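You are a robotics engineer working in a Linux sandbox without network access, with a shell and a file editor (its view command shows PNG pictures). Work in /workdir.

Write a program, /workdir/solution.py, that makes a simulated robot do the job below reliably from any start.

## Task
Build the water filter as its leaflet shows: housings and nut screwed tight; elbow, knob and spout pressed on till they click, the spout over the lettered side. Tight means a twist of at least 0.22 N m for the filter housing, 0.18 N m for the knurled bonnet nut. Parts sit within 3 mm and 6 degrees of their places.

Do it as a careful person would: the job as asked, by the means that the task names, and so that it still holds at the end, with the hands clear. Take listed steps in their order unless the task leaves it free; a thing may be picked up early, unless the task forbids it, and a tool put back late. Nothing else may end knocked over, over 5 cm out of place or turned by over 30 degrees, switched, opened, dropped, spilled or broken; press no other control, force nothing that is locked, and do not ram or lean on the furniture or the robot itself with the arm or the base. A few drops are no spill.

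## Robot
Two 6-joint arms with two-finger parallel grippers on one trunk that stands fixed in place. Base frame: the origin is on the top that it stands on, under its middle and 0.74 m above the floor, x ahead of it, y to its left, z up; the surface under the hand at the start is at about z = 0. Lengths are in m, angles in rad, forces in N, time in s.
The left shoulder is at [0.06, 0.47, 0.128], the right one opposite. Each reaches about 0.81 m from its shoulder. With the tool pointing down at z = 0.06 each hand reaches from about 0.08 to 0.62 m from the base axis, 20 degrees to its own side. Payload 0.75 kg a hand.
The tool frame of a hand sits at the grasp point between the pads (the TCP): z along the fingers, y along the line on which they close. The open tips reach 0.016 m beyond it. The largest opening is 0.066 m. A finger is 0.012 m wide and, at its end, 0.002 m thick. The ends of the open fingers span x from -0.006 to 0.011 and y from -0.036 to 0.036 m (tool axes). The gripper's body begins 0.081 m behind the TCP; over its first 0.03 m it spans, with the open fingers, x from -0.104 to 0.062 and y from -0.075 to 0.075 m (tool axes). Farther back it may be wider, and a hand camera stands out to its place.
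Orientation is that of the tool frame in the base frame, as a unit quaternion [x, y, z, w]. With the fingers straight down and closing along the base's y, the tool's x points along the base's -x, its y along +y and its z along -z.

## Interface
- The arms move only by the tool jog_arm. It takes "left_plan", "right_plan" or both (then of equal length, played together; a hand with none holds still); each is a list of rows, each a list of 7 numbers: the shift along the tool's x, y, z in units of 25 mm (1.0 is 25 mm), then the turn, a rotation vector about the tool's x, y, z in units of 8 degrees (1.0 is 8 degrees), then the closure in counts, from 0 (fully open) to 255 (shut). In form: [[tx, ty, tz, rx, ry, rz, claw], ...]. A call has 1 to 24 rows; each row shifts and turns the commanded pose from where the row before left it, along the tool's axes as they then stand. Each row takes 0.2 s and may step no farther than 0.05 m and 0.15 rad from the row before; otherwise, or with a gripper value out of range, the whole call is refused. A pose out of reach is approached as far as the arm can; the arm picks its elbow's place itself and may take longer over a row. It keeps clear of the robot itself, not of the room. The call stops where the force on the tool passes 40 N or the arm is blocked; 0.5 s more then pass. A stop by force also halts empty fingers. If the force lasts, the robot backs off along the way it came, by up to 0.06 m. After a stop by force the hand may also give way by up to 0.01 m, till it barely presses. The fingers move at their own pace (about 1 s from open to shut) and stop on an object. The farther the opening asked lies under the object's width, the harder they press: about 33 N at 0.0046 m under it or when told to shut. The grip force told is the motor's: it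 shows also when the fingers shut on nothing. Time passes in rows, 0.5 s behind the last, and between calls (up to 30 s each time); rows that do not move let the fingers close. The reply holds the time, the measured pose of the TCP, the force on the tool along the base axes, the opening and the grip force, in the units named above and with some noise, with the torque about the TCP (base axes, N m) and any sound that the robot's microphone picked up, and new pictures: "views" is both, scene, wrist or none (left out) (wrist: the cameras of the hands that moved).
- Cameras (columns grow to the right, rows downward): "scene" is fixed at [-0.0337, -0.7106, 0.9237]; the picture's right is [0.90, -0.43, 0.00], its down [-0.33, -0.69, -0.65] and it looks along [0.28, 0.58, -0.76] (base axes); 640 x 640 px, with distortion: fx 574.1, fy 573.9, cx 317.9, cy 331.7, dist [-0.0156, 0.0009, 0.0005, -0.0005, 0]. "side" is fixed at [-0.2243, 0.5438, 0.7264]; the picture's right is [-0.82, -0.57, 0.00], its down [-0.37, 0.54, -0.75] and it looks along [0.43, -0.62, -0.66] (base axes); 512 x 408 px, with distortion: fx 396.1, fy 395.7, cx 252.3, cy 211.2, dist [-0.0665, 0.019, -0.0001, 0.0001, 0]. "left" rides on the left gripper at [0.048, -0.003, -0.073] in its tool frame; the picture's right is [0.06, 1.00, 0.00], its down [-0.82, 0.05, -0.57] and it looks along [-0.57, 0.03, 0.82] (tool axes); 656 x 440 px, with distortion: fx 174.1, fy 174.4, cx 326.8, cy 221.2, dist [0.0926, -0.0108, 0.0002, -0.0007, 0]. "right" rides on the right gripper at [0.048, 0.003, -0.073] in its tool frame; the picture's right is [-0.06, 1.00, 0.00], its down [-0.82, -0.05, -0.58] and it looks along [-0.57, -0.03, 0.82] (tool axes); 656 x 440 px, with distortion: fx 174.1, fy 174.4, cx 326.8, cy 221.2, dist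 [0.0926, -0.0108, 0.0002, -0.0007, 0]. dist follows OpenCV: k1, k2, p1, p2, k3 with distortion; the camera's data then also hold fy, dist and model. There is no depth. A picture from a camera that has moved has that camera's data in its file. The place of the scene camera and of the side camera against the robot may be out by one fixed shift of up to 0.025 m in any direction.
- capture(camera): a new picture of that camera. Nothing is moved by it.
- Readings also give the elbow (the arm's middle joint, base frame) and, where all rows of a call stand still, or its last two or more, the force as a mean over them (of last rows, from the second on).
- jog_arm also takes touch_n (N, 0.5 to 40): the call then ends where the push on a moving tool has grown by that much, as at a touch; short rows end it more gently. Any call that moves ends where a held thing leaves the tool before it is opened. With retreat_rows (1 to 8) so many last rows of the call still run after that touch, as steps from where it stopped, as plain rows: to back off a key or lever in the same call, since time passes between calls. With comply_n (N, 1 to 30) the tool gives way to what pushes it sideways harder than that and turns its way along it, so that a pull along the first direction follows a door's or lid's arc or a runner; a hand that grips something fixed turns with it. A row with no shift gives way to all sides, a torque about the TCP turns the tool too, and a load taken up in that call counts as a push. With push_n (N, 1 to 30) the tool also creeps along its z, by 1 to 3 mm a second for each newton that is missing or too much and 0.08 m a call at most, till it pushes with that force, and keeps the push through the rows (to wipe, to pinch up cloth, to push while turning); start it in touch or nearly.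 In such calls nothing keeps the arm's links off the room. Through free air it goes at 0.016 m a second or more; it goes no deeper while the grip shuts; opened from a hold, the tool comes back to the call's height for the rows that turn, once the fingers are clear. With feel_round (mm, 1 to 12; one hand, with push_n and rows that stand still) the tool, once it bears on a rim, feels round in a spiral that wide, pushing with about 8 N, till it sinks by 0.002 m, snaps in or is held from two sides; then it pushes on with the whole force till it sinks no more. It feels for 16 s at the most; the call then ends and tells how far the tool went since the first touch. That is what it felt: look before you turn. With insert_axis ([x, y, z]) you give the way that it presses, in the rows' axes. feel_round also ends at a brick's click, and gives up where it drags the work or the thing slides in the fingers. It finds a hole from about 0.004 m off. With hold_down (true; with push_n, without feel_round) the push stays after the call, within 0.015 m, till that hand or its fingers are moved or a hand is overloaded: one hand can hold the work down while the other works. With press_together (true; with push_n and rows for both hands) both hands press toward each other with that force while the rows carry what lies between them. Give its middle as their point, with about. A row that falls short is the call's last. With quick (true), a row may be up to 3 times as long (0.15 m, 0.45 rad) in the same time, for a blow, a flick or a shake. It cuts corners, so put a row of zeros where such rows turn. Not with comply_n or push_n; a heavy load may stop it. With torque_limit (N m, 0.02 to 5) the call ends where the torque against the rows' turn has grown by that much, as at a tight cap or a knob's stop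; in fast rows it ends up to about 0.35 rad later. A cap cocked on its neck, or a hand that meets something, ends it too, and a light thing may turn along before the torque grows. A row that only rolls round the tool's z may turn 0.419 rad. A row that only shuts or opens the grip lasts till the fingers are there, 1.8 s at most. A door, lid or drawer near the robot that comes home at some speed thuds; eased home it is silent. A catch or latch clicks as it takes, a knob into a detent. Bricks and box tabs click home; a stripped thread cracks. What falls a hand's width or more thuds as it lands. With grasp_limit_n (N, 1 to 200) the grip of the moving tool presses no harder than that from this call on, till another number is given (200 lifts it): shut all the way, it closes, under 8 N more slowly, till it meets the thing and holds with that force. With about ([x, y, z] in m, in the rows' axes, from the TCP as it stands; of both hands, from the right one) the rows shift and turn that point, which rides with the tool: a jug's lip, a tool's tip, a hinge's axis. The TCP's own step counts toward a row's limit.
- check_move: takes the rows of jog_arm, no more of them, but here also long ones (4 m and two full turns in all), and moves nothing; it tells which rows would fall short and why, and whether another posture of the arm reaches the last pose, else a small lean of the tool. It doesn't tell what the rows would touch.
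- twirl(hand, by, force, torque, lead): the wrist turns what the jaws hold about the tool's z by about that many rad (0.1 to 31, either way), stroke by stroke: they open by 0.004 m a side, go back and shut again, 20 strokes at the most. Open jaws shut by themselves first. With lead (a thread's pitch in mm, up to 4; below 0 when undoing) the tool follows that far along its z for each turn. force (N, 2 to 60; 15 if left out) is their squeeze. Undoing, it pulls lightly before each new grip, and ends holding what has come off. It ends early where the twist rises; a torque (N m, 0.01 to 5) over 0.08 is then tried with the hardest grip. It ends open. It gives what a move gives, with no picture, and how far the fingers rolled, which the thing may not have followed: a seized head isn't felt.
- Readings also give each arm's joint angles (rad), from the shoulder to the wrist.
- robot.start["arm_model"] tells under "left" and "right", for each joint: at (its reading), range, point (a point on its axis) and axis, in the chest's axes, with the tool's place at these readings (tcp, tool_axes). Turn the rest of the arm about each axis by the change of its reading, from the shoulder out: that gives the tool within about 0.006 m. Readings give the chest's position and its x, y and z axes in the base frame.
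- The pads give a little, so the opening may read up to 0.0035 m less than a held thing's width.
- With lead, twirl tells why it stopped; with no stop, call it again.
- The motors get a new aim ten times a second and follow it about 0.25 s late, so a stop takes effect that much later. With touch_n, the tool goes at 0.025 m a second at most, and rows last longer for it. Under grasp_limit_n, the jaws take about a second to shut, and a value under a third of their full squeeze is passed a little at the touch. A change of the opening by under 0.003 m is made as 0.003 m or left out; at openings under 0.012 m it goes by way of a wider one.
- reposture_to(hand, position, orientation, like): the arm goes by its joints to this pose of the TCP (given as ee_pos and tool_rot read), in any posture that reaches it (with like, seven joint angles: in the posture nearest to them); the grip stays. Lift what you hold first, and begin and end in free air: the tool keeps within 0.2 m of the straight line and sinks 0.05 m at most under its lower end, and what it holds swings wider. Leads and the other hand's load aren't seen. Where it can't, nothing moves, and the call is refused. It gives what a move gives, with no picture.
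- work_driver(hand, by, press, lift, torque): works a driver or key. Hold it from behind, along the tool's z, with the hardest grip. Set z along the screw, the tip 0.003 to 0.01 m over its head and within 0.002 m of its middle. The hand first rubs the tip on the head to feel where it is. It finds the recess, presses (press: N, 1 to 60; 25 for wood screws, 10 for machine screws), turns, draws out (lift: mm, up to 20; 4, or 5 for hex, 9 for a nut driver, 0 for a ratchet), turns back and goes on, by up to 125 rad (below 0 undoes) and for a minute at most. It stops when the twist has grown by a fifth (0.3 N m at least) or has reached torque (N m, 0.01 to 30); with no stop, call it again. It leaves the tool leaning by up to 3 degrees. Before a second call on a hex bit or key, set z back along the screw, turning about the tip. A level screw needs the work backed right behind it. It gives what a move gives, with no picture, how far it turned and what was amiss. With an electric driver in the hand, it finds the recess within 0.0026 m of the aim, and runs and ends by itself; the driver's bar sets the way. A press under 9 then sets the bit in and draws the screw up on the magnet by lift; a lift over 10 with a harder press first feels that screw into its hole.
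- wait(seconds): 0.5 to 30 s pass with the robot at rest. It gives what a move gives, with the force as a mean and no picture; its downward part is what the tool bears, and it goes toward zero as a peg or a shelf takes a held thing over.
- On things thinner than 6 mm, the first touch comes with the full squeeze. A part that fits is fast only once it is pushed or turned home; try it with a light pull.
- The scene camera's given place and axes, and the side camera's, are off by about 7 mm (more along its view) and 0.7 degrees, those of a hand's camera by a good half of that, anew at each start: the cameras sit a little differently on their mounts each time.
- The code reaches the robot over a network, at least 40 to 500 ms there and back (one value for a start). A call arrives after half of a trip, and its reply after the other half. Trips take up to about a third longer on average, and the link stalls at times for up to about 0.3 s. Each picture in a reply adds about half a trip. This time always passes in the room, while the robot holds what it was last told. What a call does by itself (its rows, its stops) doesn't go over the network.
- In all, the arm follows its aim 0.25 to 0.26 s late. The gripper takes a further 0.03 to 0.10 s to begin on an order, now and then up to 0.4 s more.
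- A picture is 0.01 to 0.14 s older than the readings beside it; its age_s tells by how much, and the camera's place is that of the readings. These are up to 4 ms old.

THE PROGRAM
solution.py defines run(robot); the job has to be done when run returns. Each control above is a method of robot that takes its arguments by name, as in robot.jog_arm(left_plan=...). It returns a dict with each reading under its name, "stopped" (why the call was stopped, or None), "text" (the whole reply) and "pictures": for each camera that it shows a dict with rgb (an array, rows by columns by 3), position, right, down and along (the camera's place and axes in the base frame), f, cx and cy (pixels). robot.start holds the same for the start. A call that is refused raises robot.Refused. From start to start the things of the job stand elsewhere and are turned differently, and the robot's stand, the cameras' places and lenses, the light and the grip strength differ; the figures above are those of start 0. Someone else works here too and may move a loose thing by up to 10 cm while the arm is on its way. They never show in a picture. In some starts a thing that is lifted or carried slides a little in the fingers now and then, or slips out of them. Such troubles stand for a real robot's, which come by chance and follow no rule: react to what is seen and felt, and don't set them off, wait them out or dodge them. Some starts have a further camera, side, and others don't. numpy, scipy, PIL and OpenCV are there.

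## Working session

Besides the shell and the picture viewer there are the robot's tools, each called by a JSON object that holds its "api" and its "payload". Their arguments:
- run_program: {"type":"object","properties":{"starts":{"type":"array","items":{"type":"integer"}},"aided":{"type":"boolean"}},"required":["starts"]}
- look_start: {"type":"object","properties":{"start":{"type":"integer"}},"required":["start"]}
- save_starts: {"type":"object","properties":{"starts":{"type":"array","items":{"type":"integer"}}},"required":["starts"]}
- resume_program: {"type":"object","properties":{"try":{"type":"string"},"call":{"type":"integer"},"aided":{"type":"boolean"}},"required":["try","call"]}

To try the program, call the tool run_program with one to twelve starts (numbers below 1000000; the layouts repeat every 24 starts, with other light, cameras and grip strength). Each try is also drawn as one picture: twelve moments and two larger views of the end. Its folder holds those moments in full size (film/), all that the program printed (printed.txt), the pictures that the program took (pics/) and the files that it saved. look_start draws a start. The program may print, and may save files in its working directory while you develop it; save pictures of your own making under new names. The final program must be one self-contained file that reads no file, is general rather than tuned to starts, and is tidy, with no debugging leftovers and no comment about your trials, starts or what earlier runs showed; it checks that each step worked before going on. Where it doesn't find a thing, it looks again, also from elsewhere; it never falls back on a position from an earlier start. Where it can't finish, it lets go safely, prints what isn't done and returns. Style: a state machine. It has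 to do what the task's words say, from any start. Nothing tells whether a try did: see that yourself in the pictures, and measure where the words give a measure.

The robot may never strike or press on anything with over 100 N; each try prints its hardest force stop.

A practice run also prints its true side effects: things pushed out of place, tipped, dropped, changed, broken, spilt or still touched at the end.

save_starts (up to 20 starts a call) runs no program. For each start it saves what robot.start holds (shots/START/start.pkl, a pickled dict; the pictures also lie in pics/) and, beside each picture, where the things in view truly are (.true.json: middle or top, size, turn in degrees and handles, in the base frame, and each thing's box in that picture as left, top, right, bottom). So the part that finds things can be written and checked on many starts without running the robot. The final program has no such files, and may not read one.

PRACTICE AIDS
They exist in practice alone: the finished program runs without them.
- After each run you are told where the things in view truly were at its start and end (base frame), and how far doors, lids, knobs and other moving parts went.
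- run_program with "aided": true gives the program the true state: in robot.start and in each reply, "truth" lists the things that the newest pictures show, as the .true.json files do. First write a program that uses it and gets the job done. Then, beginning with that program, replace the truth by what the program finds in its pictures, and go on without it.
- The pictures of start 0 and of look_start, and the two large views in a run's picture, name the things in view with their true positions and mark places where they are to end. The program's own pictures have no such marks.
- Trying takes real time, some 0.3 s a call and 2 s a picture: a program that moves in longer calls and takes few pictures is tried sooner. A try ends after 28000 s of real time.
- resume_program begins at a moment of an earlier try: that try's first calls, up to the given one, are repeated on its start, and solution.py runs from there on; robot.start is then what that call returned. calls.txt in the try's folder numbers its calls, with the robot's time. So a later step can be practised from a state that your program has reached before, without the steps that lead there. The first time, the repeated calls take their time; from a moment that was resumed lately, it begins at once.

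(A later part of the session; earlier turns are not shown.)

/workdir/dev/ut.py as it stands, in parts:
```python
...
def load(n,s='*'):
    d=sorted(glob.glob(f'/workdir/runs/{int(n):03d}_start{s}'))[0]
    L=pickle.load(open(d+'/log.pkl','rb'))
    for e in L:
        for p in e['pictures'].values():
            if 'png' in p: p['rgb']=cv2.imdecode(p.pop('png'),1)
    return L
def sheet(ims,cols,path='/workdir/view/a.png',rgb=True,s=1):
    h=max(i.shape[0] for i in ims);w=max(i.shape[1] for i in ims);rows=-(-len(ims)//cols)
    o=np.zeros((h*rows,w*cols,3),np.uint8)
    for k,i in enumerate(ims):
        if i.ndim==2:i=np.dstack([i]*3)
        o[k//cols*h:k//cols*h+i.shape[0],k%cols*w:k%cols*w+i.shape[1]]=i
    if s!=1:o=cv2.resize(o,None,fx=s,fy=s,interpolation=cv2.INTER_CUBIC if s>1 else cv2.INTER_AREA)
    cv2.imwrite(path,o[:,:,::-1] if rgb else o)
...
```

```bash
cd /workdir; cut -c1-220 runs/008_start0/notes.txt | head -150
```

```text
1 left  t 1.9 cmd [247.9 204.8 270.1] err [-0.8  0.1 -0.1] [ 2.8 -2.   1.9 -1.5 -5.4  4. ] F [5.9, -9.4, 7.8] [0.36, 0.15, 0.02] gap 0.066 0.1
TO [-1.4  2.1  1.3] [ 32. -81.  98.  -6. -16.  28.] [ 2.8 -2.   1.9 -1.5 -5.4  4. ] [-1.   6.8 -4.1  1.2 -1.9  0. ]
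2 right  t 4.7 cmd [ 171.4 -130.9  111.6] err [0.7 1.4 4.4] [-2.4  8.8  4.6  5.7 -0.2 -6.8] F [1.4, 1.1, 4.5] [-0.27, 0.18, -0.05] gap 0.066 0.1
TO [-0.7  0.  -1.3] [ 41.   4.  32.  -3. -35. -73.] [-2.4  8.8  4.6  5.7 -0.2 -6.8] [-5.1 -1.4 -1.9  2.7  2.3 -2.3]
3 right still t 5.5 cmd [ 171.4 -130.9  111.6] err [0.7 1.3 4.2] [-2.3  8.8  3.8  5.7  0.6 -6.8] F [0.4, 0.9, 4.4] [-0.32, 0.14, -0.08] gap 0.066 0.2
4 right still t 6.2 cmd [ 171.4 -130.9  111.6] err [0.7 1.3 4.2] [-2.3  8.8  3.8  5.7  0.6 -6.8] F [1.2, 0.9, 5.2] [-0.31, 0.17, -0.05] gap 0.066 0.1
5 right still t 7.0 cmd [ 171.4 -130.9  111.6] err [0.7 1.3 4.2] [-2.3  8.8  3.8  5.7  0.6 -6.8] F [0.6, 1.6, 4.1] [-0.29, 0.15, -0.01] gap 0.066 0.2
6 right still t 7.8 cmd [ 171.4 -130.9  111.6] err [0.7 1.3 4.2] [-2.3  8.8  3.8  5.7  0.6 -6.8] F [-0.5, 0.8, 6.4] [-0.29, 0.21, -0.05] gap 0.066 0.1
7 right still t 8.6 cmd [ 171.4 -130.9  111.6] err [0.7 1.3 4.2] [-2.3  8.8  3.8  5.7  0.6 -6.8] F [0.1, 1.7, 4.8] [-0.31, 0.17, -0.06] gap 0.066 0.1
8 right still t 9.4 cmd [ 171.4 -130.9  111.6] err [0.7 1.3 4.2] [-2.3  8.8  3.8  5.7  0.6 -6.8] F [-0.5, 0.9, 4.6] [-0.27, 0.17, -0.07] gap 0.066 0.0
9 right still t 10.1 cmd [ 171.4 -130.9  111.6] err [0.7 1.3 4.2] [-2.3  8.8  3.8  5.7  0.6 -6.8] F [0.6, 1.4, 5.2] [-0.28, 0.18, -0.03] gap 0.066 0.1
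10 right still t 10.9 cmd [ 171.4 -130.9  111.6] err [0.7 1.3 4.2] [-2.3  8.8  3.8  5.7  0.6 -6.8] F [0.1, 1.5, 5.1] [-0.32, 0.16, -0.06] gap 0.066 0.0
11 right  t 12.1 cmd [ 177.9 -131.9  167. ] err [-0.4 -1.6 -7.4] [ -5.9  -9.4 -14.   11.6   8.3  -3.5] F [-0.6, 1.9, -6.1] [0.28, -0.19, 0.03] gap 0.066 0.2
TO [ 1.9 -1.5 -0.6] [ -8. -21. -51.   4.  71.  -6.] [ -5.9  -9.4 -14.   11.6   8.3  -3.5] [-2.5  0.6 -6.   7.4  4.7 -0.1]
12 right  t 13.5 cmd [ 173.6 -131.9  140.9] err [ 2.6 -0.4  4.6] [ 2.   8.6  5.4  9.8 -4.6 -0.3] F [0.9, 2.0, 5.2] [-0.36, 0.0, 0.03] gap 0.066 0.1
TO [ 0.7 -0.2  0.4] [  1.   5.  10.   2. -15.   1.] [ 2.   8.6  5.4  9.8 -4.6 -0.3] [-2.  -1.4 -2.5  7.4 -0.3 -0.1]
13 right stair t 14.2 cmd [ 173.  -131.8  138.9] err [ 3.2 -0.3  4.5] [ 3.4  7.8  5.9  9.8 -4.4  1.2] F [0.5, 0.4, 5.3] [-0.37, 0.02, 0.01] gap 0.066 0.1
14 right stair t 15.0 cmd [ 172.4 -131.8  136.9] err [ 3.8 -0.5  4.3] [ 5.1  7.7  5.4  9.9 -3.7  2.8] F [0.7, 0.0, 4.9] [-0.33, -0.01, 0.07] gap 0.066 0.1
15 right stair t 15.8 cmd [ 171.8 -131.7  134.9] err [3.5 0.2 4.7] [ 3.7  6.5  8.4  9.8 -5.4  1.5] F [0.4, 0.4, 4.9] [-0.35, 0.0, 0.05] gap 0.066 0.1
16 right stair t 16.6 cmd [ 173.8 -132.9  132.9] err [1.3 0.9 3.9] [-2.6  7.8  3.9  9.6  0.5 -4.9] F [0.6, 0.8, 4.1] [-0.35, 0.01, -0.01] gap 0.066 0.1
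17 right stair t 17.4 cmd [ 174.1 -133.   130.9] err [1.1 1.1 4.4] [-3.3  6.1  7.8  9.8 -4.5 -5.6] F [-0.1, 1.7, 4.9] [-0.38, 0.01, 0.0] gap 0.066 0.1
18 right stair t 18.2 cmd [ 174.3 -133.2  128.9] err [0.7 1.  4. ] [-4.3  6.4  6.   9.8 -3.  -6.6] F [0.3, 1.1, 5.3] [-0.35, 0.03, 0.02] gap 0.066 0.1
19 right stair t 18.9 cmd [ 174.6 -133.2  126.9] err [1.3 1.4 4.6] [-3.1  5.4  9.3  9.8 -5.3 -3.6] F [-0.5, 0.9, 4.4] [-0.33, 0.01, 0.03] gap 0.066 0.1
20 right stair t 19.7 cmd [ 172.3 -132.8  124.9] err [3.6 0.9 4.2] [ 3.8  5.8  7.4  9.6 -1.   1.5] F [1.1, -0.1, 5.5] [-0.35, 0.0, 0.05] gap 0.066 0.1
STAIR [[-0.0, 0.7], [-0.2, 0.7], [-0.0, 0.8], [-0.5, -0.3], [-0.0, -0.4], [-0.1, -0.3], [0.2, -0.4], [-0.5, 0.4]]
21 right  t 20.7 cmd [ 175.6 -139.4  160.2] err [-1.1  0.1 -7.2] [ -8.  -15.8  -5.8   8.6   4.3  -6. ] F [-0.9, 1.3, -6.1] [0.32, 0.02, -0.04] gap 0.066 0.1
TO [-0.7  0.8 -1.7] [ -5. -50. -27.  -1.  75. -11.] [ -8.  -15.8  -5.8   8.6   4.3  -6. ] [-3.2 -4.5  1.4  7.4  0.6 -2.1]
22 right  t 22.1 cmd [ 174.9 -142.1  135.2] err [-0.2  0.4  4.5] [-7.6  9.3  4.4 12.3 -4.4 -8.2] F [-0.4, 1.5, 4.7] [-0.25, 0.16, -0.03] gap 0.066 0.0
TO [-0.4 -1.5  0. ] [ -1.   3.  12.   1. -15.   0.] [-7.6  9.3  4.4 12.3 -4.4 -8.2] [-3.6 -1.2 -1.8  9.3 -1.  -4.2]
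23 right stair t 22.9 cmd [ 175.2 -140.9  133.1] err [0.1 0.2 3.6] [-6.8  8.7  1.7 12.3 -1.  -7.5] F [-1.0, 0.0, 4.2] [-0.28, 0.19, -0.03] gap 0.066 0.0
24 right stair t 23.6 cmd [ 173.  -139.9  131.1] err [ 2.4 -0.1  4.4] [-0.2  8.3  4.9 12.3 -4.  -5.3] F [0.3, 0.1, 5.5] [-0.32, 0.23, -0.03] gap 0.066 0.0
25 right stair t 24.4 cmd [ 172.8 -140.1  129.1] err [2.6 0.3 3.9] [ 0.1  6.5  5.4 12.3 -2.6 -5. ] F [0.7, 1.6, 4.3] [-0.3, 0.22, 0.01] gap 0.066 0.1
26 right stair t 25.2 cmd [ 172.5 -140.4  127.2] err [ 2.8 -0.6  3.3] [ 2.   7.4  2.5 11.  -2.1 -2.7] F [0.2, 0.7, 4.8] [-0.28, 0.2, -0.07] gap 0.066 0.0
27 right stair t 26.0 cmd [ 172.4 -139.8  125.2] err [2.4 0.3 3.8] [-0.3  6.6  5.3 12.3 -2.6 -5.5] F [0.8, 1.1, 5.8] [-0.29, 0.18, -0.02] gap 0.066 0.1
28 right stair t 26.8 cmd [ 174.1 -141.   123.2] err [0.8 1.1 4.4] [ -5.4   6.8   7.2  12.3  -4.7 -10.5] F [0.5, 0.4, 4.9] [-0.3, 0.17, -0.07] gap 0.066 0.1
29 right stair t 27.5 cmd [ 174.2 -141.3  121.2] err [0.5 0.9 4.5] [ -6.    7.9   6.2  12.2  -4.8 -11.1] F [0.0, 0.4, 5.1] [-0.26, 0.19, -0.1] gap 0.066 0.1
30 right stair t 28.3 cmd [ 174.5 -141.2  119.2] err [0.  1.  4.8] [ -7.4   8.4   6.6  12.2  -5.8 -12.4] F [-0.2, 1.2, 5.0] [-0.24, 0.17, -0.03] gap 0.066 0.1
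STAIR [[1.6, 0.1], [0.4, 0.3], [-0.3, 0.2], [-0.5, 0.2], [0.7, 0.5], [-0.6, -0.5], [-0.3, -0.2], [0.3, -0.3]]
31 right  t 29.5 cmd [ 199.8 -108.9  131.2] err [-0.2 -2.1  1.3] [ -2.3  11.2 -10.6   7.2   5.2  -6.5] F [-4.5, -9.1, -3.6] [0.24, -0.22, 0.03] gap 0.066 0.3
TO [ 0.9 -0.5 -0.4] [-18.  52. -84.   2.  31. -24.] [ -2.3  11.2 -10.6   7.2   5.2  -6.5] [ 0.7  0.3 -2.9  9.3  1.2 -3.7]
32 right  t 30.9 cmd [ 195.6 -110.6  112.5] err [1.3 0.5 4.3] [-2.   9.9  1.6  9.8  1.2 -2.4] F [0.4, 0.0, 5.5] [-0.26, 0.24, -0.03] gap 0.066 0.0
TO [-1.7  0.5 -1.1] [  2.   6.   9.  -2. -14.   2.] [-2.   9.9  1.6  9.8  1.2 -2.4] [ 0.7 -0.4 -4.9  9.3  3.6 -3.7]
33 right stair t 31.7 cmd [ 197.1 -111.   110.5] err [0.1 1.2 4.6] [-5.5  9.3  3.5  9.7 -0.1 -5.8] F [-0.9, 0.4, 4.8] [-0.27, 0.2, -0.07] gap 0.066 0.1
34 right stair t 32.4 cmd [ 198.2 -111.7  108.5] err [-0.7  1.8  4.1] [-8.   8.   3.4  9.7  1.1 -7.3] F [-0.1, 1.9, 5.1] [-0.31, 0.2, -0.04] gap 0.066 0.1
35 right stair t 33.2 cmd [ 199.  -112.3  106.5] err [-0.6  2.7  4.1] [-8.8  5.5  7.   9.7  0.1 -8. ] F [-0.5, 0.7, 4.6] [-0.22, 0.19, -0.08] gap 0.066 0.0
36 right stair t 34.0 cmd [ 199.2 -113.2  104.5] err [-1.1  1.9  3.1] [-8.4  6.3  2.3  8.4  2.4 -7.3] F [-0.1, 1.8, 4.6] [-0.28, 0.23, -0.03] gap 0.066 0.1
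37 right stair t 34.8 cmd [ 199.5 -112.7  102.5] err [-0.7  1.8  4. ] [-8.1  8.3  2.7  9.7  1.6 -7.4] F [0.1, 1.5, 5.3] [-0.28, 0.22, -0.06] gap 0.066 0.0
38 right stair t 35.6 cmd [ 199.3 -112.5  100.5] err [-0.2  2.1  4. ] [-6.6  6.   5.9  8.4 -0.9 -3.7] F [-0.2, 1.0, 4.5] [-0.27, 0.2, -0.04] gap 0.066 0.1
39 right stair t 36.4 cmd [ 197.2 -112.1   98.5] err [1.8 1.5 5. ] [-0.9  6.7  8.5  8.4 -4.1 -0.6] F [0.7, 0.0, 4.5] [-0.28, 0.23, -0.04] gap 0.066 0.0
40 right stair t 37.3 cmd [ 196.8 -112.1   96.6] err [1.9 1.3 5.1] [-0.6  7.3  8.4  8.4 -4.6 -0.3] F [0.9, 0.3, 4.4] [-0.28, 0.19, -0.04] gap 0.066 0.0
STAIR [[0.1, -1.8], [-0.3, -1.6], [-0.3, -1.3], [-0.9, -0.5], [0.8, -0.2], [0.2, 0.3], [-0.4, 0.4], [-0.2, 0.4]]
41 right  t 38.7 cmd [ 145.4 -144.2  149.6] err [ 3.   2.1 -2.6] [  3.1 -14.7   8.2   7.1   0.9   1.5] F [3.3, 10.4, -1.5] [0.26, -0.19, 0.03] gap 0.066 0.0
TO [ 0.6 -0.2 -1.4] [ 39. -61.  20.   1.  40.  37.] [  3.1 -14.7   8.2   7.1   0.9   1.5] [-1.6 -3.5  1.3  9.3 -2.  -2.8]
42 right  t 40.0 cmd [ 145.7 -142.9  128.6] err [1.5 0.8 4.3] [ 1.2  4.6  9.6  4.6 -8.5 -2.9] F [0.8, 0.6, 5.1] [-0.29, 0.22, -0.03] gap 0.066 0.1
TO [-0.5 -0.2 -0.4] [  1.   4.  12.  -1. -17.   1.] [ 1.2  4.6  9.6  4.6 -8.5 -2.9] [-1.6 -3.5  2.3  7.6 -4.8 -2.8]
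43 right stair t 40.8 cmd [ 148.  -143.3  126.6] err [-0.4  1.8  4.1] [-5.1  3.  10.8  4.6 -8.1 -6.4] F [-0.4, 0.9, 5.4] [-0.31, 0.17, -0.08] gap 0.066 0.0
44 right stair t 41.6 cmd [ 148.1 -143.7  124.6] err [-0.3  1.5  3.8] [-4.5  3.7  9.   4.7 -6.9 -3.1] F [-0.9, 1.7, 6.0] [-0.32, 0.2, -0.03] gap 0.066 0.1
45 right stair t 42.4 cmd [ 148.  -143.5  122.6] err [0.1 1.9 4.5] [ -4.6   2.   13.4   6.2 -11.1  -3.6] F [-0.6, 0.4, 5.2] [-0.29, 0.18, -0.09] gap 0.066 0.0
46 right stair t 43.2 cmd [ 145.7 -143.3  120.6] err [2.2 0.3 3.9] [  2.5   2.8  10.2   6.3 -11.5   3.4] F [0.3, 2.5, 4.5] [-0.32, 0.16, -0.05] gap 0.066 0.0
47 right stair t 43.9 cmd [ 145.5 -142.5  118.6] err [2.8 0.4 3.9] [ 3.4  8.3  3.7  7.6 -0.5  0.9] F [-0.4, 1.5, 5.4] [-0.27, 0.17, 0.0] gap 0.066 0.0
48 right stair t 44.7 cmd [ 145.  -142.5  116.6] err [3.4 1.1 4.3] [ 4.7  6.5  7.3  7.6 -2.3  2.3] F [1.2, 1.6, 5.4] [-0.28, 0.22, -0.04] gap 0.066 0.0
49 right stair t 45.5 cmd [ 144.4 -143.   114.7] err [2.8 0.4 3.9] [ 3.5  8.7  3.5  7.6 -0.7  1.1] F [0.8, 2.3, 4.7] [-0.29, 0.17, -0.05] gap 0.066 0.0
50 right stair t 46.3 cmd [ 144.8 -142.5  112.7] err [2.7 1.3 3.9] [ 2.7  6.   6.8  7.6 -1.4  0.3] F [0.5, 1.7, 4.9] [-0.32, 0.2, -0.06] gap 0.066 0.1
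STAIR [[0.3, -0.5], [-0.4, -0.2], [0.2, 0.2], [-0.4, 0.3], [0.9, 0.5], [-0.0, 0.7], [-0.8, 0.6], [0.7, -0.3]]
51 right  t 47.3 cmd [ 123.4 -133.   121.3] err [ 1.4 -1.7 -2.1] [ -1.5   2.5 -10.6  11.8   9.   -4.8] F [-1.3, -7.1, -3.8] [0.34, 0.02, -0.01] gap 0.066 0.0
TO [-1.6 -0.9 -3.4] [ 65.   1. -23.   0.  23.  64.] [ -1.5   2.5 -10.6  11.8   9.   -4.8] [-4.3 -1.8 -1.6  8.8  4.1 -7.2]
52 right  t 48.6 cmd [ 126.7 -136.2  103. ] err [0.1 2.  4. ] [ -8.    3.2  10.3  13.1  -7.3 -10.6] F [-0.9, 2.8, 5.5] [-0.33, 0.08, -0.05] gap 0.066 0.0
TO [ 0.5 -0.3 -0.5] [ -2.   6.   7.   1. -13.  -3.] [ -8.    3.2  10.3  13.1  -7.3 -10.6] [-4.3 -6.2  2.3 10.1 -2.6 -7.2]
53 right stair t 49.4 cmd [ 124.1 -135.6  101.1] err [2.7 1.9 4. ] [ -0.2   0.5  14.   12.9 -11.2  -7.1] F [1.0, 1.6, 5.9] [-0.32, 0.11, 0.02] gap 0.066 0.0
54 right stair t 50.2 cmd [ 123.7 -135.8   99.1] err [2.7 1.1 3.5] [ 0.2  2.3  9.9 12.9 -8.9 -6.7] F [0.6, 1.2, 5.1] [-0.34, 0.05, -0.02] gap 0.066 0.1
55 right stair t 51.0 cmd [ 123.6 -135.2   97.1] err [2.6 1.3 3.4] [-0.3  3.4  8.2 13.1 -5.4 -7.4] F [0.2, 0.9, 4.4] [-0.32, 0.09, 0.0] gap 0.066 0.0
56 right stair t 51.8 cmd [ 123.7 -135.2   95.1] err [2.6 1.9 3.6] [-0.5  1.7 11.1 13.1 -6.6 -7.5] F [0.5, 1.1, 4.4] [-0.3, 0.09, 0.0] gap 0.066 0.0
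57 right stair t 52.5 cmd [ 123.6 -135.8   93.1] err [2.4 1.4 3.9] [ -0.8   2.3  11.4  12.9 -10.4  -7.7] F [0.5, 1.0, 4.6] [-0.29, 0.07, 0.02] gap 0.066 0.0
58 right stair t 53.3 cmd [ 123.8 -135.5   91.1] err [2.3 0.8 3.6] [-0.8  3.8  8.3 12.9 -8.8 -5. ] F [0.5, 0.7, 6.2] [-0.31, 0.08, -0.04] gap 0.066 0.0
59 right stair t 54.1 cmd [ 123.9 -134.9   89.1] err [1.9 0.9 3.4] [-2.   3.4  8.2 12.9 -8.2 -6.2] F [0.0, 2.1, 3.8] [-0.33, 0.12, -0.01] gap 0.066 0.1
60 right stair t 54.9 cmd [ 125.9 -135.2   87.1] err [0.2 1.6 4.2] [-7.1  5.1  8.9 13.  -7.9 -9.7] F [-0.3, 1.3, 5.1] [-0.33, 0.1, -0.04] gap 0.066 0.0
STAIR [[0.2, 0.5], [-0.3, 0.4], [0.7, 0.2], [-0.0, -0.1], [-0.6, -0.1], [0.5, -0.2], [0.7, -0.0], [0.1, -0.4]]
61 right  t 56.1 cmd [ 158.9 -139.7  146.6] err [-1.1 -0.3 -6.3] [-11.2 -12.3  -7.2  15.    6.  -14.6] F [0.1, 1.7, -6.2] [0.25, -0.12, 0.02] gap 0.066 0.0
TO [-0.6  0.3 -0.9] [-48. -27. -55.   2.  78. -49.] [-11.2 -12.3  -7.2  15.    6.  -14.6] [-6.5 -2.5  1.2 12.   0.8 -9.9]
62 right  t 57.5 cmd [ 158.2 -142.6  121.1] err [0.  2.1 4.2] [-7.6  6.7  6.8 10.9 -0.7 -6. ] F [-1.2, 1.4, 3.7] [-0.29, 0.17, -0.04] gap 0.066 0.0
TO [-0.1 -0.1 -0.8] [ -1.   6.   9.   1. -13.  -1.] [-7.6  6.7  6.8 10.9 -0.7 -6. ] [-6.5 -3.5  0.1 12.   2.  -9.9]
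63 right stair t 58.2 cmd [ 158.3 -142.5  119.1] err [-0.1  1.7  3.9] [-7.6  7.6  4.7 10.9  0.6 -6. ] F [0.4, 1.6, 4.7] [-0.3, 0.2, -0.08] gap 0.066 0.1
64 right stair t 59.0 cmd [ 158.3 -142.3  117.1] err [0.8 1.8 4.7] [-6.1  8.7  6.2 12.3 -0.5 -4.9] F [-1.9, 0.8, 5.1] [-0.29, 0.17, -0.04] gap 0.066 0.0
65 right stair t 59.8 cmd [ 156.8 -142.   115.1] err [2.1 1.3 5. ] [-1.3  8.5  7.5 10.9 -3.1  0.4] F [0.2, 0.1, 5.4] [-0.31, 0.18, -0.03] gap 0.066 0.1
66 right stair t 60.6 cmd [ 156.3 -141.8  113.1] err [2.5 0.4 4.5] [ 0.6 10.2  3.6 11.  -0.9 -2.2] F [1.0, 1.7, 5.5] [-0.3, 0.14, -0.04] gap 0.066 0.1
67 right stair t 61.4 cmd [ 155.9 -141.1  111.1] err [2.2 0.4 4.8] [-0.1 11.   3.7 11.  -1.7 -0.2] F [1.4, 0.1, 4.4] [-0.33, 0.18, -0.01] gap 0.066 0.1
68 right stair t 62.1 cmd [ 156.  -140.9  109.1] err [2.4 1.2 4.3] [-0.3  7.8  5.9 11.  -0.7 -0.3] F [1.2, 2.1, 5.0] [-0.31, 0.2, -0.04] gap 0.066 0.0
69 right stair t 62.9 cmd [ 155.9 -141.6  107.1] err [2.1 1.2 3.8] [-0.9  7.6  4.3 11.   1.  -1. ] F [1.0, 0.9, 4.1] [-0.28, 0.17, -0.04] gap 0.066 0.0
70 right stair t 63.7 cmd [ 156.  -141.7  105.1] err [1.9 1.  3.8] [-1.5  8.5  3.2 11.   1.2 -1.6] F [1.8, 1.2, 5.0] [-0.27, 0.18, -0.01] gap 0.066 0.0
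STAIR [[0.1, -0.1], [0.4, 0.0], [-0.2, 0.8], [0.1, 0.7], [0.8, 0.8], [0.3, -0.1], [-0.8, -0.0], [-0.0, -0.2]]
71 right  t 65.1 cmd [203.8 -98.4 144.3] err [-0.6 -2.8 -0.7] [ -1.4  12.4 -19.5   4.8  13.2   2.2] F [-3.5, -9.8, -3.1] [0.19, -0.25, 0.0] gap 0.066 0.1
TO [ 0.6 -1.8 -3.2] [ -24.   47. -106.   -1.   59.  -25.] [ -1.4  12.4 -19.5   4.8  13.2   2.2] [ 1.4  1.6 -9.9  7.8  8.2  4.2]
72 left  t 67.9 cmd [249.7 222.8 303.1] err [ 0.4 -0.4 -5.3] [ -2.9  -6.5 -11.3   4.2   4.8   1.9] F [-0.6, -1.0, -6.7] [-0.22, -0.29, 0.08] gap 0.066 0.1
TO [ 1.8 -0.1 -1. ] [  4.  -2.  -7.   0.  10. 126.] [ -2.9  -6.5 -11.3   4.2   4.8   1.9] [-1.   4.  -4.3  1.2  1.1 -1.7]
73 right  t 69.0 cmd [ 192.6 -100.   220. ] err [ 0.9  0.6 -8.9] [ -3.8 -16.9  -7.6  10.5   4.7  -7.9] F [0.8, 1.6, -5.8] [0.28, -0.21, 0.01] gap 0.066 0.1
75 right  t 79.5 cmd [209.5 -53.  180. ] err [-0.4  2.5 -3.5] [  1.2 -10.7   7.9  15.1  -9.8  -6.2] F [2.2, 10.1, -4.1] [-0.26, 0.19, -0.07] gap 0.066 0.1
76 left  t 81.9 cmd [259.6  92.8 215.6] err [-1.1  5.   1.5] [ -3.1  12.4 -12.9  -0.8  -7.    4.2] F [-5.6, 11.6, -4.0] [0.42, 0.1, -0.01] gap 0.0281 0.1
TO [-0.8  0.8 -1.4] [-16.  51. -38.   0. -13.  88.] [ -3.1  12.4 -12.9  -0.8  -7.    4.2] [ 0.5  2.4 -5.6  1.2 -3.  -0.2]
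77 left  t 83.9 cmd [259.7  98.4  43.6] err [ 1.6 -1.9  7.3] [-0.3 10.9 10.  -2.  -9.3 -1.2] F [0.6, -1.8, 4.4] [0.34, 0.04, -0.07] gap 0.0281 0.0
TO [ 1.8 -1.4  1.4] [  0.  39.  42.  -1. -82.   0.] [-0.3 10.9 10.  -2.  -9.3 -1.2] [ 0.5  0.8  1.3  1.  -5.7 -0.2]
78 left  t 85.3 cmd [258.4  99.8  32.6] err [ 1.8 -1.6  6.1] [-1.6 10.6  6.5 -1.1 -4.9 -1. ] F [0.6, -1.4, 5.7] [0.37, 0.06, -0.06] gap 0.0281 0.1
TO [ 0.7  0.3 -0.8] [ -0.   5.   7.  -1. -11.  -1.] [-1.6 10.6  6.5 -1.1 -4.9 -1. ] [ 0.5  0.2 -0.1  1.  -2.7 -0.2]
79 left valve above t 86.1 cmd [258.4  99.8  32.6] err [ 1.8 -1.7  6. ] [-1.5 10.2  6.8 -1.1 -4.8 -0.9] F [0.6, -0.5, 4.5] [0.39, 0.06, -0.05] gap 0.0281 0.0
80 left  t 87.5 cmd [258.4 100.3  13.3] err [ 1.8 -2.1  6.7] [-1.3 11.9  6.9  0.  -5.7 -1.3] F [1.3, -1.2, 5.5] [0.35, 0.09, -0.08] gap 0.0281 0.0
TO [0.6 0.1 0.5] [ -0.  11.   7.  -0. -17.   0.] [-1.3 11.9  6.9  0.  -5.7 -1.3] [ 0.5  1.1 -0.1  1.  -2.7 -0.2]
81 left servo t 88.3 cmd [257.  101.   13.3] err [ 2.8 -2.2  5.3] [-0.3 10.3  4.1 -7.4  3.6  0.8] F [0.2, 0.6, 2.8] [-0.3, -0.12, 0.04] gap 0.0281 0.0
82 left servo t 89.1 cmd [258.4  98.7  13.2] err [ 1.2 -0.1  4. ] [-0.6  6.5  4.9 -4.3 -9.1 -0.8] F [-1.3, 2.0, 4.1] [0.34, 0.23, -0.03] gap 0.0281 0.0
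83 left servo t 89.9 cmd [258.4  98.2  13.2] err [1.2 0.4 4. ] [ -0.6   6.5   4.9  -5.9 -11.1  -0.8] F [-1.7, 2.6, 3.7] [0.34, 0.19, 0.02] gap 0.0281 0.1
SERVO [0.57, 0.74, 0.53, 0.53]
84 left valve at t 90.7 cmd [258.4  98.2  13.2] err [1.2 0.4 4. ] [ -0.6   6.5   4.9  -5.9 -11.1  -0.8] F [-1.7, 3.0, 3.9] [0.31, 0.18, 0.02] gap 0.0281 0.0
85 left valve shut t 92.5 cmd [258.4  98.2  13.2] err [ 1.2 -1.3  3.4] [-1.4  5.8  3.7  1.3 -1.2 -2.9] F [-1.1, 2.3, 0.9] [-0.15, -0.13, -0.06] gap 0.0108 17.5
86 left valve lifted t 94.5 cmd [261.4  94.4  55.3] err [-2.3  3.4 -8.2] [ -0.3 -13.  -10.2   2.6   1.8  -3.3] F [0.3, -0.5, -7.7] [-0.39, -0.1, 0.05] gap 0.0108 18.0
TO [-0.4 -0.  -2.4] [ -0. -10.  -9.   1.  20.  -1.] [ -0.3 -13.  -10.2   2.6   1.8  -3.3] [ 0.5 -1.8 -2.6 -0.4 -2.4 -0.2]
87 left  t 97.0 cmd [260.7  94.7 267.5] err [-1.8  3.2  1. ] [  0.5  21.2 -27.5  -1.2  15.3   1.6] F [-5.9, 12.6, -8.1] [-0.31, -0.07, -0.05] gap 0.0108 17.3
TO [-0.6  1.1  0.1] [  -0.   19. -121.   -1.  102.   -0.] [  0.5  21.2 -27.5  -1.2  15.3   1.6] [  0.5   8.2 -16.9  -0.4   9.4  -0.2]
88 left  t 101.0 cmd [251.1  60.7 266.8] err [0.1 3.  1.8] [ -2.5  12.8 -13.8  -1.6   3.6  -5.8] F [-7.5, 16.3, -10.2] [-0.32, -0.26, 0.0] gap 0.0108 17.5
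TO [-0.1 -0.3  0.2] [  -3.    9.  -13.   -0.    5. -123.] [ -2.5  12.8 -13.8  -1.6   3.6  -5.8] [ 0.5  3.5 -8.9 -0.4  2.4 -1.5]
89 left valve held t 102.8 cmd [251.4  63.6 152.7] err [ 0.1 -0.4  5.9] [ 1.6  9.3  6.1 -3.1 -4.   3. ] F [0.8, -0.5, 4.5] [0.14, 0.02, 0.01] gap 0.0108 17.6
TO [ 0.6 -1.2  0.2] [  0.   5.  84.  -1. -90.  -0.] [ 1.6  9.3  6.1 -3.1 -4.   3. ] [ 0.5 -0.3 -2.5 -0.4 -0.3 -1. ]
90 right valve shown t 104.5 cmd [238.2  27.1 125. ] err [-1.  -2.3 -0.8] [ 2.8  7.1 -8.1 12.5 -7.3 -1.9] F [-2.9, -7.7, 4.6] [-0.32, 0.05, 0.02] gap 0.066 0.0
91 right valve side t 105.9 cmd [238.2  27.1 190. ] err [ -0.4   0.5 -11.9] [  0.8 -19.9  -3.1  10.1  -0.3  -0.2] F [0.0, 1.2, -8.6] [0.34, 0.0, -0.12] gap 0.066 0.0
92 right  t 107.1 cmd [209.5 -53.  180. ] err [ 0.1  4.2 -3.3] [ -1.  -16.5  13.3   7.4  -6.8   3.1] F [2.0, 10.1, -3.5] [-0.29, 0.2, -0.11] gap 0.066 0.0
93 left  t 108.7 cmd [252.2  62.2 266.5] err [-1.1  1.1  2. ] [ 2.4  9.7 -8.3 -3.2  4.6  4.4] F [-7.1, 15.1, -10.4] [-0.26, -0.23, 0.05] gap 0.0108 18.3
TO [-0.2 -0.7  0.1] [   0.   27. -135.   -1.  109.    1.] [ 2.4  9.7 -8.3 -3.2  4.6  4.4] [ 0.5 -0.7 -1.5 -0.4  1.2  0.4]
94 left  t 112.8 cmd [260.2  99.4 271.6] err [ 0.7 -1.8 -4.6] [  1.7 -15.2   6.4  -2.3  -5.4   9.1] F [8.8, -16.1, 8.5] [0.38, 0.06, 0.03] gap 0.0108 17.6
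TO [ 1.4  0.7 -1.5] [  4.  -6.   9.  -0.  -3. 123.] [  1.7 -15.2   6.4  -2.3  -5.4   9.1] [ 0.5 -3.9 -0.8 -0.4 -2.4  4.1]
95 left  t 115.2 cmd [258.4  99.   45.1] err [ 3.  -0.9  6.8] [-3.7 10.1  9.8 -3.7 -9.3  0. ] F [1.1, -1.2, 5.0] [0.38, 0.04, -0.05] gap 0.0108 17.7
TO [1.9 0.2 2.4] [ -0.  37.  41.  -1. -80.   1.] [-3.7 10.1  9.8 -3.7 -9.3  0. ] [ 0.3 -1.1  2.1 -0.7 -5.5  4. ]
96 left  t 116.5 cmd [257.5  99.4  33.2] err [ 2.6 -0.1  6.8] [-4.1 15.8  0.6 -2.9 -1.4 -7.4] F [1.4, -2.4, 5.6] [0.36, 0.09, -0.05] gap 0.0108 17.9
TO [0.6 1.4 0.5] [ -1.   6.   5.  -1. -11.  -2.] [-4.1 15.8  0.6 -2.9 -1.4 -7.4] [-0.1  4.  -4.7 -0.7  0.2 -3.4]
97 left  t 118.1 cmd [258.1  99.4  13.8] err [ 2.1 -0.7  5.6] [-2.1 10.8  4.3 -3.8 -5.8 -2.8] F [0.6, -1.8, 4.5] [0.38, 0.17, -0.06] gap 0.0108 17.9
TO [ 0.6  0.6 -1.1] [ -1.  10.   3.  -0. -11.  -2.] [-2.1 10.8  4.3 -3.8 -5.8 -2.8] [-0.1  1.  -2.7 -0.8 -2.2 -3.4]
98 left  t 119.7 cmd [258.1  99.4  13.8] err [ 2.4 -0.3  4.4] [-2.2 10.4  0.3 -6.   0.6  2.6] F [0.3, 2.0, -0.9] [-0.33, -0.04, 0.07] gap 0.0288 0.1
99 left  t 122.0 cmd [259.5  95.3 221.8] err [-1.3  1.4 -6.4] [  2.3  -4.3 -15.3  -2.9   3.1  12. ] F [-0.9, 1.3, -6.4] [-0.35, -0.13, 0.03] gap 0.0288 0.0
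TO [-1.1 -0.3 -3.1] [ -0.  -0. -95.  -1.  95.   1.] [  2.3  -4.3 -15.3  -2.9   3.1  12. ] [-0.1  1.  -7.2 -0.8 -0.4  8. ]
100 left  t 124.6 cmd [ 47.4 235.8 221.2] err [ 0.1 -1.2 -0.9] [ 7.8 -0.6 -2.4 -9.7  8.6  9.6] F [-0.8, -8.5, 2.0] [-0.38, 0.1, 0.01] gap 0.0658 0.2
TO [-1.3  0.2  1.4] [-93. -52.  42.  -1.   9. -53.] [ 7.8 -0.6 -2.4 -9.7  8.6  9.6] [ 9.4  8.1 -9.  -6.7  4.4 12.5]
101 left  t 126.6 cmd [ 51.4 235.9  51.2] err [ 1.8 -1.1  3.7] [  2.6  14.4   1.7 -14.9  -3.    7.2] F [-0.8, -1.6, 5.5] [0.29, -0.04, 0.01] gap 0.0658 0.0
TO [ 3.4 -0.3 -0.1] [   2.   62.   51.   -2. -111.    1.] [  2.6  14.4   1.7 -14.9  -3.    7.2] [  6.6   4.7  -6.  -11.9   0.8  11.2]
102 left  t 128.0 cmd [ 48.4 236.3  41.3] err [ 2.8 -1.3  3.6] [ -1.2  12.1   3.6 -16.4  -5.5   8.5] F [0.3, -1.2, 5.7] [0.39, -0.12, -0.08] gap 0.0658 0.0
TO [ 1.2 -0.1 -0.1] [ -4.   7.   7.  -2. -16.  -2.] [ -1.2  12.1   3.6 -16.4  -5.5   8.5] [  2.8   2.2  -3.9 -13.4  -1.8  11.2]
103 left gasket above t 128.7 cmd [ 48.4 236.3  41.3] err [ 2.8 -1.3  3.6] [ -1.2  12.1   3.6 -16.4  -5.5   8.5] F [0.9, -1.5, 6.0] [0.41, -0.1, -0.12] gap 0.0658 0.1
104 left  t 130.2 cmd [ 48.3 236.8  21.5] err [ 2.4 -2.   4.1] [ -2.2  12.5   5.9 -13.3  -8.4  13.7] F [0.6, -2.0, 6.0] [0.4, -0.13, -0.07] gap 0.0658 0.1
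TO [ 0.4 -0.4  0.5] [ -1.  18.  10.  -1. -30.   0.] [ -2.2  12.5   5.9 -13.3  -8.4  13.7] [  1.8   2.   -1.7 -13.4  -4.7  11.2]
105 left servo t 130.9 cmd [ 47.4 238.6  21.5] err [ 2.1 -2.5  3.3] [  3.5  12.3   2.3 -19.9   1.5  17.3] F [0.2, -1.5, 4.0] [0.02, 0.0, 0.03] gap 0.0658 0.1
106 left servo t 131.7 cmd [ 50.1 235.4  21.4] err [ 1.5 -1.3  2.7] [  1.7   8.4   3.6 -13.1  -5.6  17.1] F [1.4, -1.3, 5.6] [0.34, 0.05, 0.03] gap 0.0658 0.0
107 left servo t 132.5 cmd [ 48.2 237.5  21.5] err [ 2.3 -2.5  2.5] [  3.3   9.2   2.2 -21.3   3.2  12.4] F [-0.3, -0.1, 1.6] [-0.39, -0.03, -0.07] gap 0.0658 0.1
SERVO [0.57, 1.2, 1.68, 0.28]
108 left gasket at t 133.3 cmd [ 48.2 237.5  21.5] err [ 2.2 -2.5  2.5] [  3.7   9.2   2.2 -21.2   3.2  15.5] F [-0.2, 0.3, 0.9] [-0.43, -0.09, -0.06] gap 0.0658 0.0
109 left gasket shut t 136.4 cmd [ 48.2 237.5  21.5] err [ 1.7 -1.4  1.9] [0. 0. 0. 0. 0. 0.] F [0.5, 0.9, -1.9] [-0.27, 0.0, 0.02] gap 0.0338 0.1
```

```bash
cd /workdir; grep -E "shut|lifted" runs/008_start0/notes.txt | sed -E 's/cmd.*F \[/F [/' | cut -c1-140; cat > dev/v1.py <<'E'
import sys; from ut import *
L=load(8)
names=sys.argv[1].split(',');tags=sys.argv[2].split(',')
ims=[]
for n in names:
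    for t in tags:
        for e in L:
            if e['tag']==n+' '+t:
                for c,p in e['pictures'].items():
                    if c in('left','right'): ims.append(lab(p['rgb'][60:360,168:488],e['tag']))
sheet(ims,len(tags),s=float(sys.argv[3]))
E
cd dev; python v1.py valve,gasket,sed,housing at,shut,held,shown 1.2; grep -n "def run" -A45 ../solution.py | cut -c1-260
```

```text
85 left valve shut t 92.5 F [-1.1, 2.3, 0.9] [-0.15, -0.13, -0.06] gap 0.0108 17.5
86 left valve lifted t 94.5 F [0.3, -0.5, -7.7] [-0.39, -0.1, 0.05] gap 0.0108 18.0
109 left gasket shut t 136.4 F [0.5, 0.9, -1.9] [-0.27, 0.0, 0.02] gap 0.0338 0.1
110 left gasket lifted t 139.2 F [0.0, 1.1, -1.1] [-0.09, 0.1, 0.05] gap 0.0286 0.0
132 left sed shut t 183.1 F [2.1, -4.6, 6.2] [0.42, 0.14, -0.06] gap 0.0331 18.4
133 left sed lifted t 185.0 F [-0.1, -0.8, -7.9] [-0.4, -0.1, 0.04] gap 0.0331 18.3
156 left housing shut t 220.1 F [1.2, 0.3, 5.1] [0.46, 0.42, -0.06] gap 0.0367 17.9
157 left housing lifted t 222.0 F [1.1, -0.7, -8.1] [-0.31, -0.24, 0.01] gap 0.0367 18.9
186 right elbow shut t 283.2 F [4.0, 3.0, 5.6] [-0.13, 0.34, -0.08] gap 0.0168 19.1
187 right elbow lifted t 285.1 F [0.9, 0.9, -7.2] [0.29, -0.22, -0.07] gap 0.0168 19.1
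210 right stopper shut t 321.6 F [4.0, 2.2, 3.4] [-0.17, -0.02, 0.07] gap 0.0127 19.7
211 right stopper lifted t 323.5 F [1.7, 1.5, -7.4] [0.22, -0.17, -0.02] gap 0.0127 18.8
232 right core shut t 360.6 F [0.2, 3.7, 3.6] [-0.23, 0.13, -0.08] gap 0.006 19.6
233 right core lifted t 362.5 F [-1.7, 0.8, -8.4] [0.29, -0.1, 0.03] gap 0.006 19.5
256 right collar shut t 398.2 F [-1.3, -0.4, 5.4] [-0.21, -0.19, 0.03] gap 0.0334 19.3
257 right collar lifted t 400.3 F [1.6, 1.5, -7.4] [0.32, 0.08, -0.03] gap 0.0334 19.0
280 right nut shut t 437.4 F [4.8, 1.8, 6.4] [-0.17, -0.15, 0.03] gap 0.0324 19.2
281 right nut lifted t 439.3 F [1.6, -0.1, -8.8] [0.34, -0.13, -0.04] gap 0.0324 19.3
303 right knob shut t 475.3 F [5.5, 3.0, 2.2] [-0.07, 0.34, -0.05] gap 0.0298 19.5
304 right knob lifted t 477.2 F [1.6, 1.2, -9.2] [0.11, -0.37, 0.07] gap 0.0298 19.1
326 right spout shut t 514.8 F [2.2, -0.1, 5.4] [0.01, 0.27, -0.02] gap 0.0 7.2
327 right spout lifted t 516.7 F [0.6, -0.8, -6.1] [-0.07, -0.34, 0.0] gap 0.0 6.4
109:def run(robot):
110-    log('start',robot.start)
111-    L=Arm(robot,'left');R=Arm(robot,'right')
112-    rng=np.random.default_rng(0)
113-    try:
114-        L.to([.25,.2,.27],ori(0));p=np.array([.17,-.13,.12]);R.to(p,ori(60))
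115-        for i in range(8): R.play([],hold=1,tag='still')
116-        for i in range(6):
117-            g=p+rng.normal(0,.02,3);R.to(g+Z*.03,ori(60));R.to(g+Z*.015,ori(60),step=.005);errs=[]
118-            for k in range(8):
119-                e=(g-R.true()[0]);errs.append(np.round(e[:2]@rv(Z*R.q[0])[:2,:2]*1e3,1).tolist());e[2]=-.002
120-                J=fk(R.q,R.side,True)[2];d=np.linalg.solve(J,np.r_[e*[.8,.8,1],0,0,0]);q=R.qc+d
121-                if abs(d[0])>.0007:
122-                    want=R.q[0]+d[0]+R.bias[0]+np.sign(d[0])*.003
123-                    if (want-q[0])*d[0]>0: q[5]+=want-q[0];q[0]=want
124-                R.play([q],tag='stair');lag=R.qc-R.q;R.bias=np.clip(R.bias,lag-HW,lag+HW)
125-            note('STAIR',errs)
126-        R.to([.2,-.1,.15],ori(60))
127-        S=np.array([.33,-.02,.17])
128-        for H,V,parts in((L,R,[('valve',.259,.093,.021,-120,.012),('gasket',.05,.231,.026,-122,.058),('sed',.209,.158,.085,-90,.034),('housing',.351,.112,.132,-120,.036)]),
129-                         (R,L,[('elbow',.228,-.3175,.048,90,.018),('stopper',.23,-.378,.043,90,.014),('core',.079,-.281,.048,70,.008),('collar',.067,-.216,.02,70,.036),('nut',.275,-.189,.018,90,.034),('knob',.333,-.296,.028,100,.031),('spout',.2325,-.482,.
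130-            S=np.array([.25,.06,.14] if H is L else [.2,-.12,.17])
131-            vy=np.degrees(np.arctan2(S[1]-.47*V.side,S[0]-.06));d=np.array([np.cos(np.radians(vy)),np.sin(np.radians(vy)),0])
132-            H.to([.25,.22*H.side,.3],ori(-70*H.side))
133-            V.go(S-d*.17+Z*.08,ori(vy));qv=V.qc.copy();qb=ik(S-d*.12+Z*.04,ori(vy,-80),V.side);jmove(V,qb)
134-            for name,x,y,z,yaw,w in parts:
135-                H.claw=int(max(0,255*(1-(w+.016)/.066)));up=.27
136-                H.to([x,y,.22],ori(yaw));H.to([x,y,z+.03],ori(yaw));H.to([x,y,z+.02],ori(yaw),step=.005);H.play([],hold=1,views='wrist',tag=name+' above')
137-                H.to([x,y,z],ori(yaw),step=.008);H.servo([x,y,z],ori(yaw),n=3);H.play([],hold=1,views='wrist',tag=name+' at')
138-                H.claw=255;H.play([],hold=2,views='wrist',tag=name+' shut',grasp_limit_n=4 if name=='gasket' else 20)
139-                H.to([x,y,z+.03],ori(yaw),step=.008,views='wrist',hold=1,tag=name+' lifted');H.to([x,y,up],ori(yaw))
140-                hy=-90*H.side+80*H.side
141-                h={'housing':.125,'sed':.08,'spout':.08}.get(name,.02)
142-                H.to([*S[:2],up],ori(hy));H.to(S+Z*h,ori(hy),views='wrist',hold=1,tag=name+' held')
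143-                V.go(S-d*.035-Z*.015,ori(vy,-80),views='wrist',hold=2,tag=name+' shown')
144-                V.go(S-d*.035+Z*.05,ori(vy,-80),views='wrist',hold=2,tag=name+' side')
145-                V.play(V.path(qb))
146-                H.to([*S[:2],up],ori(hy));H.to([x,y,up],ori(yaw));H.to([x,y,z+.03],ori(yaw));H.to([x,y,z+.02],ori(yaw),step=.005);H.to([x,y,z+.001],ori(yaw),step=.006)
147-                H.claw=int(max(0,255*(1-(w+.016)/.066)));H.play([],hold=2);H.to([x,y,.22],ori(yaw))
148-            jmove(V,qv)
149-    finally: save()
```

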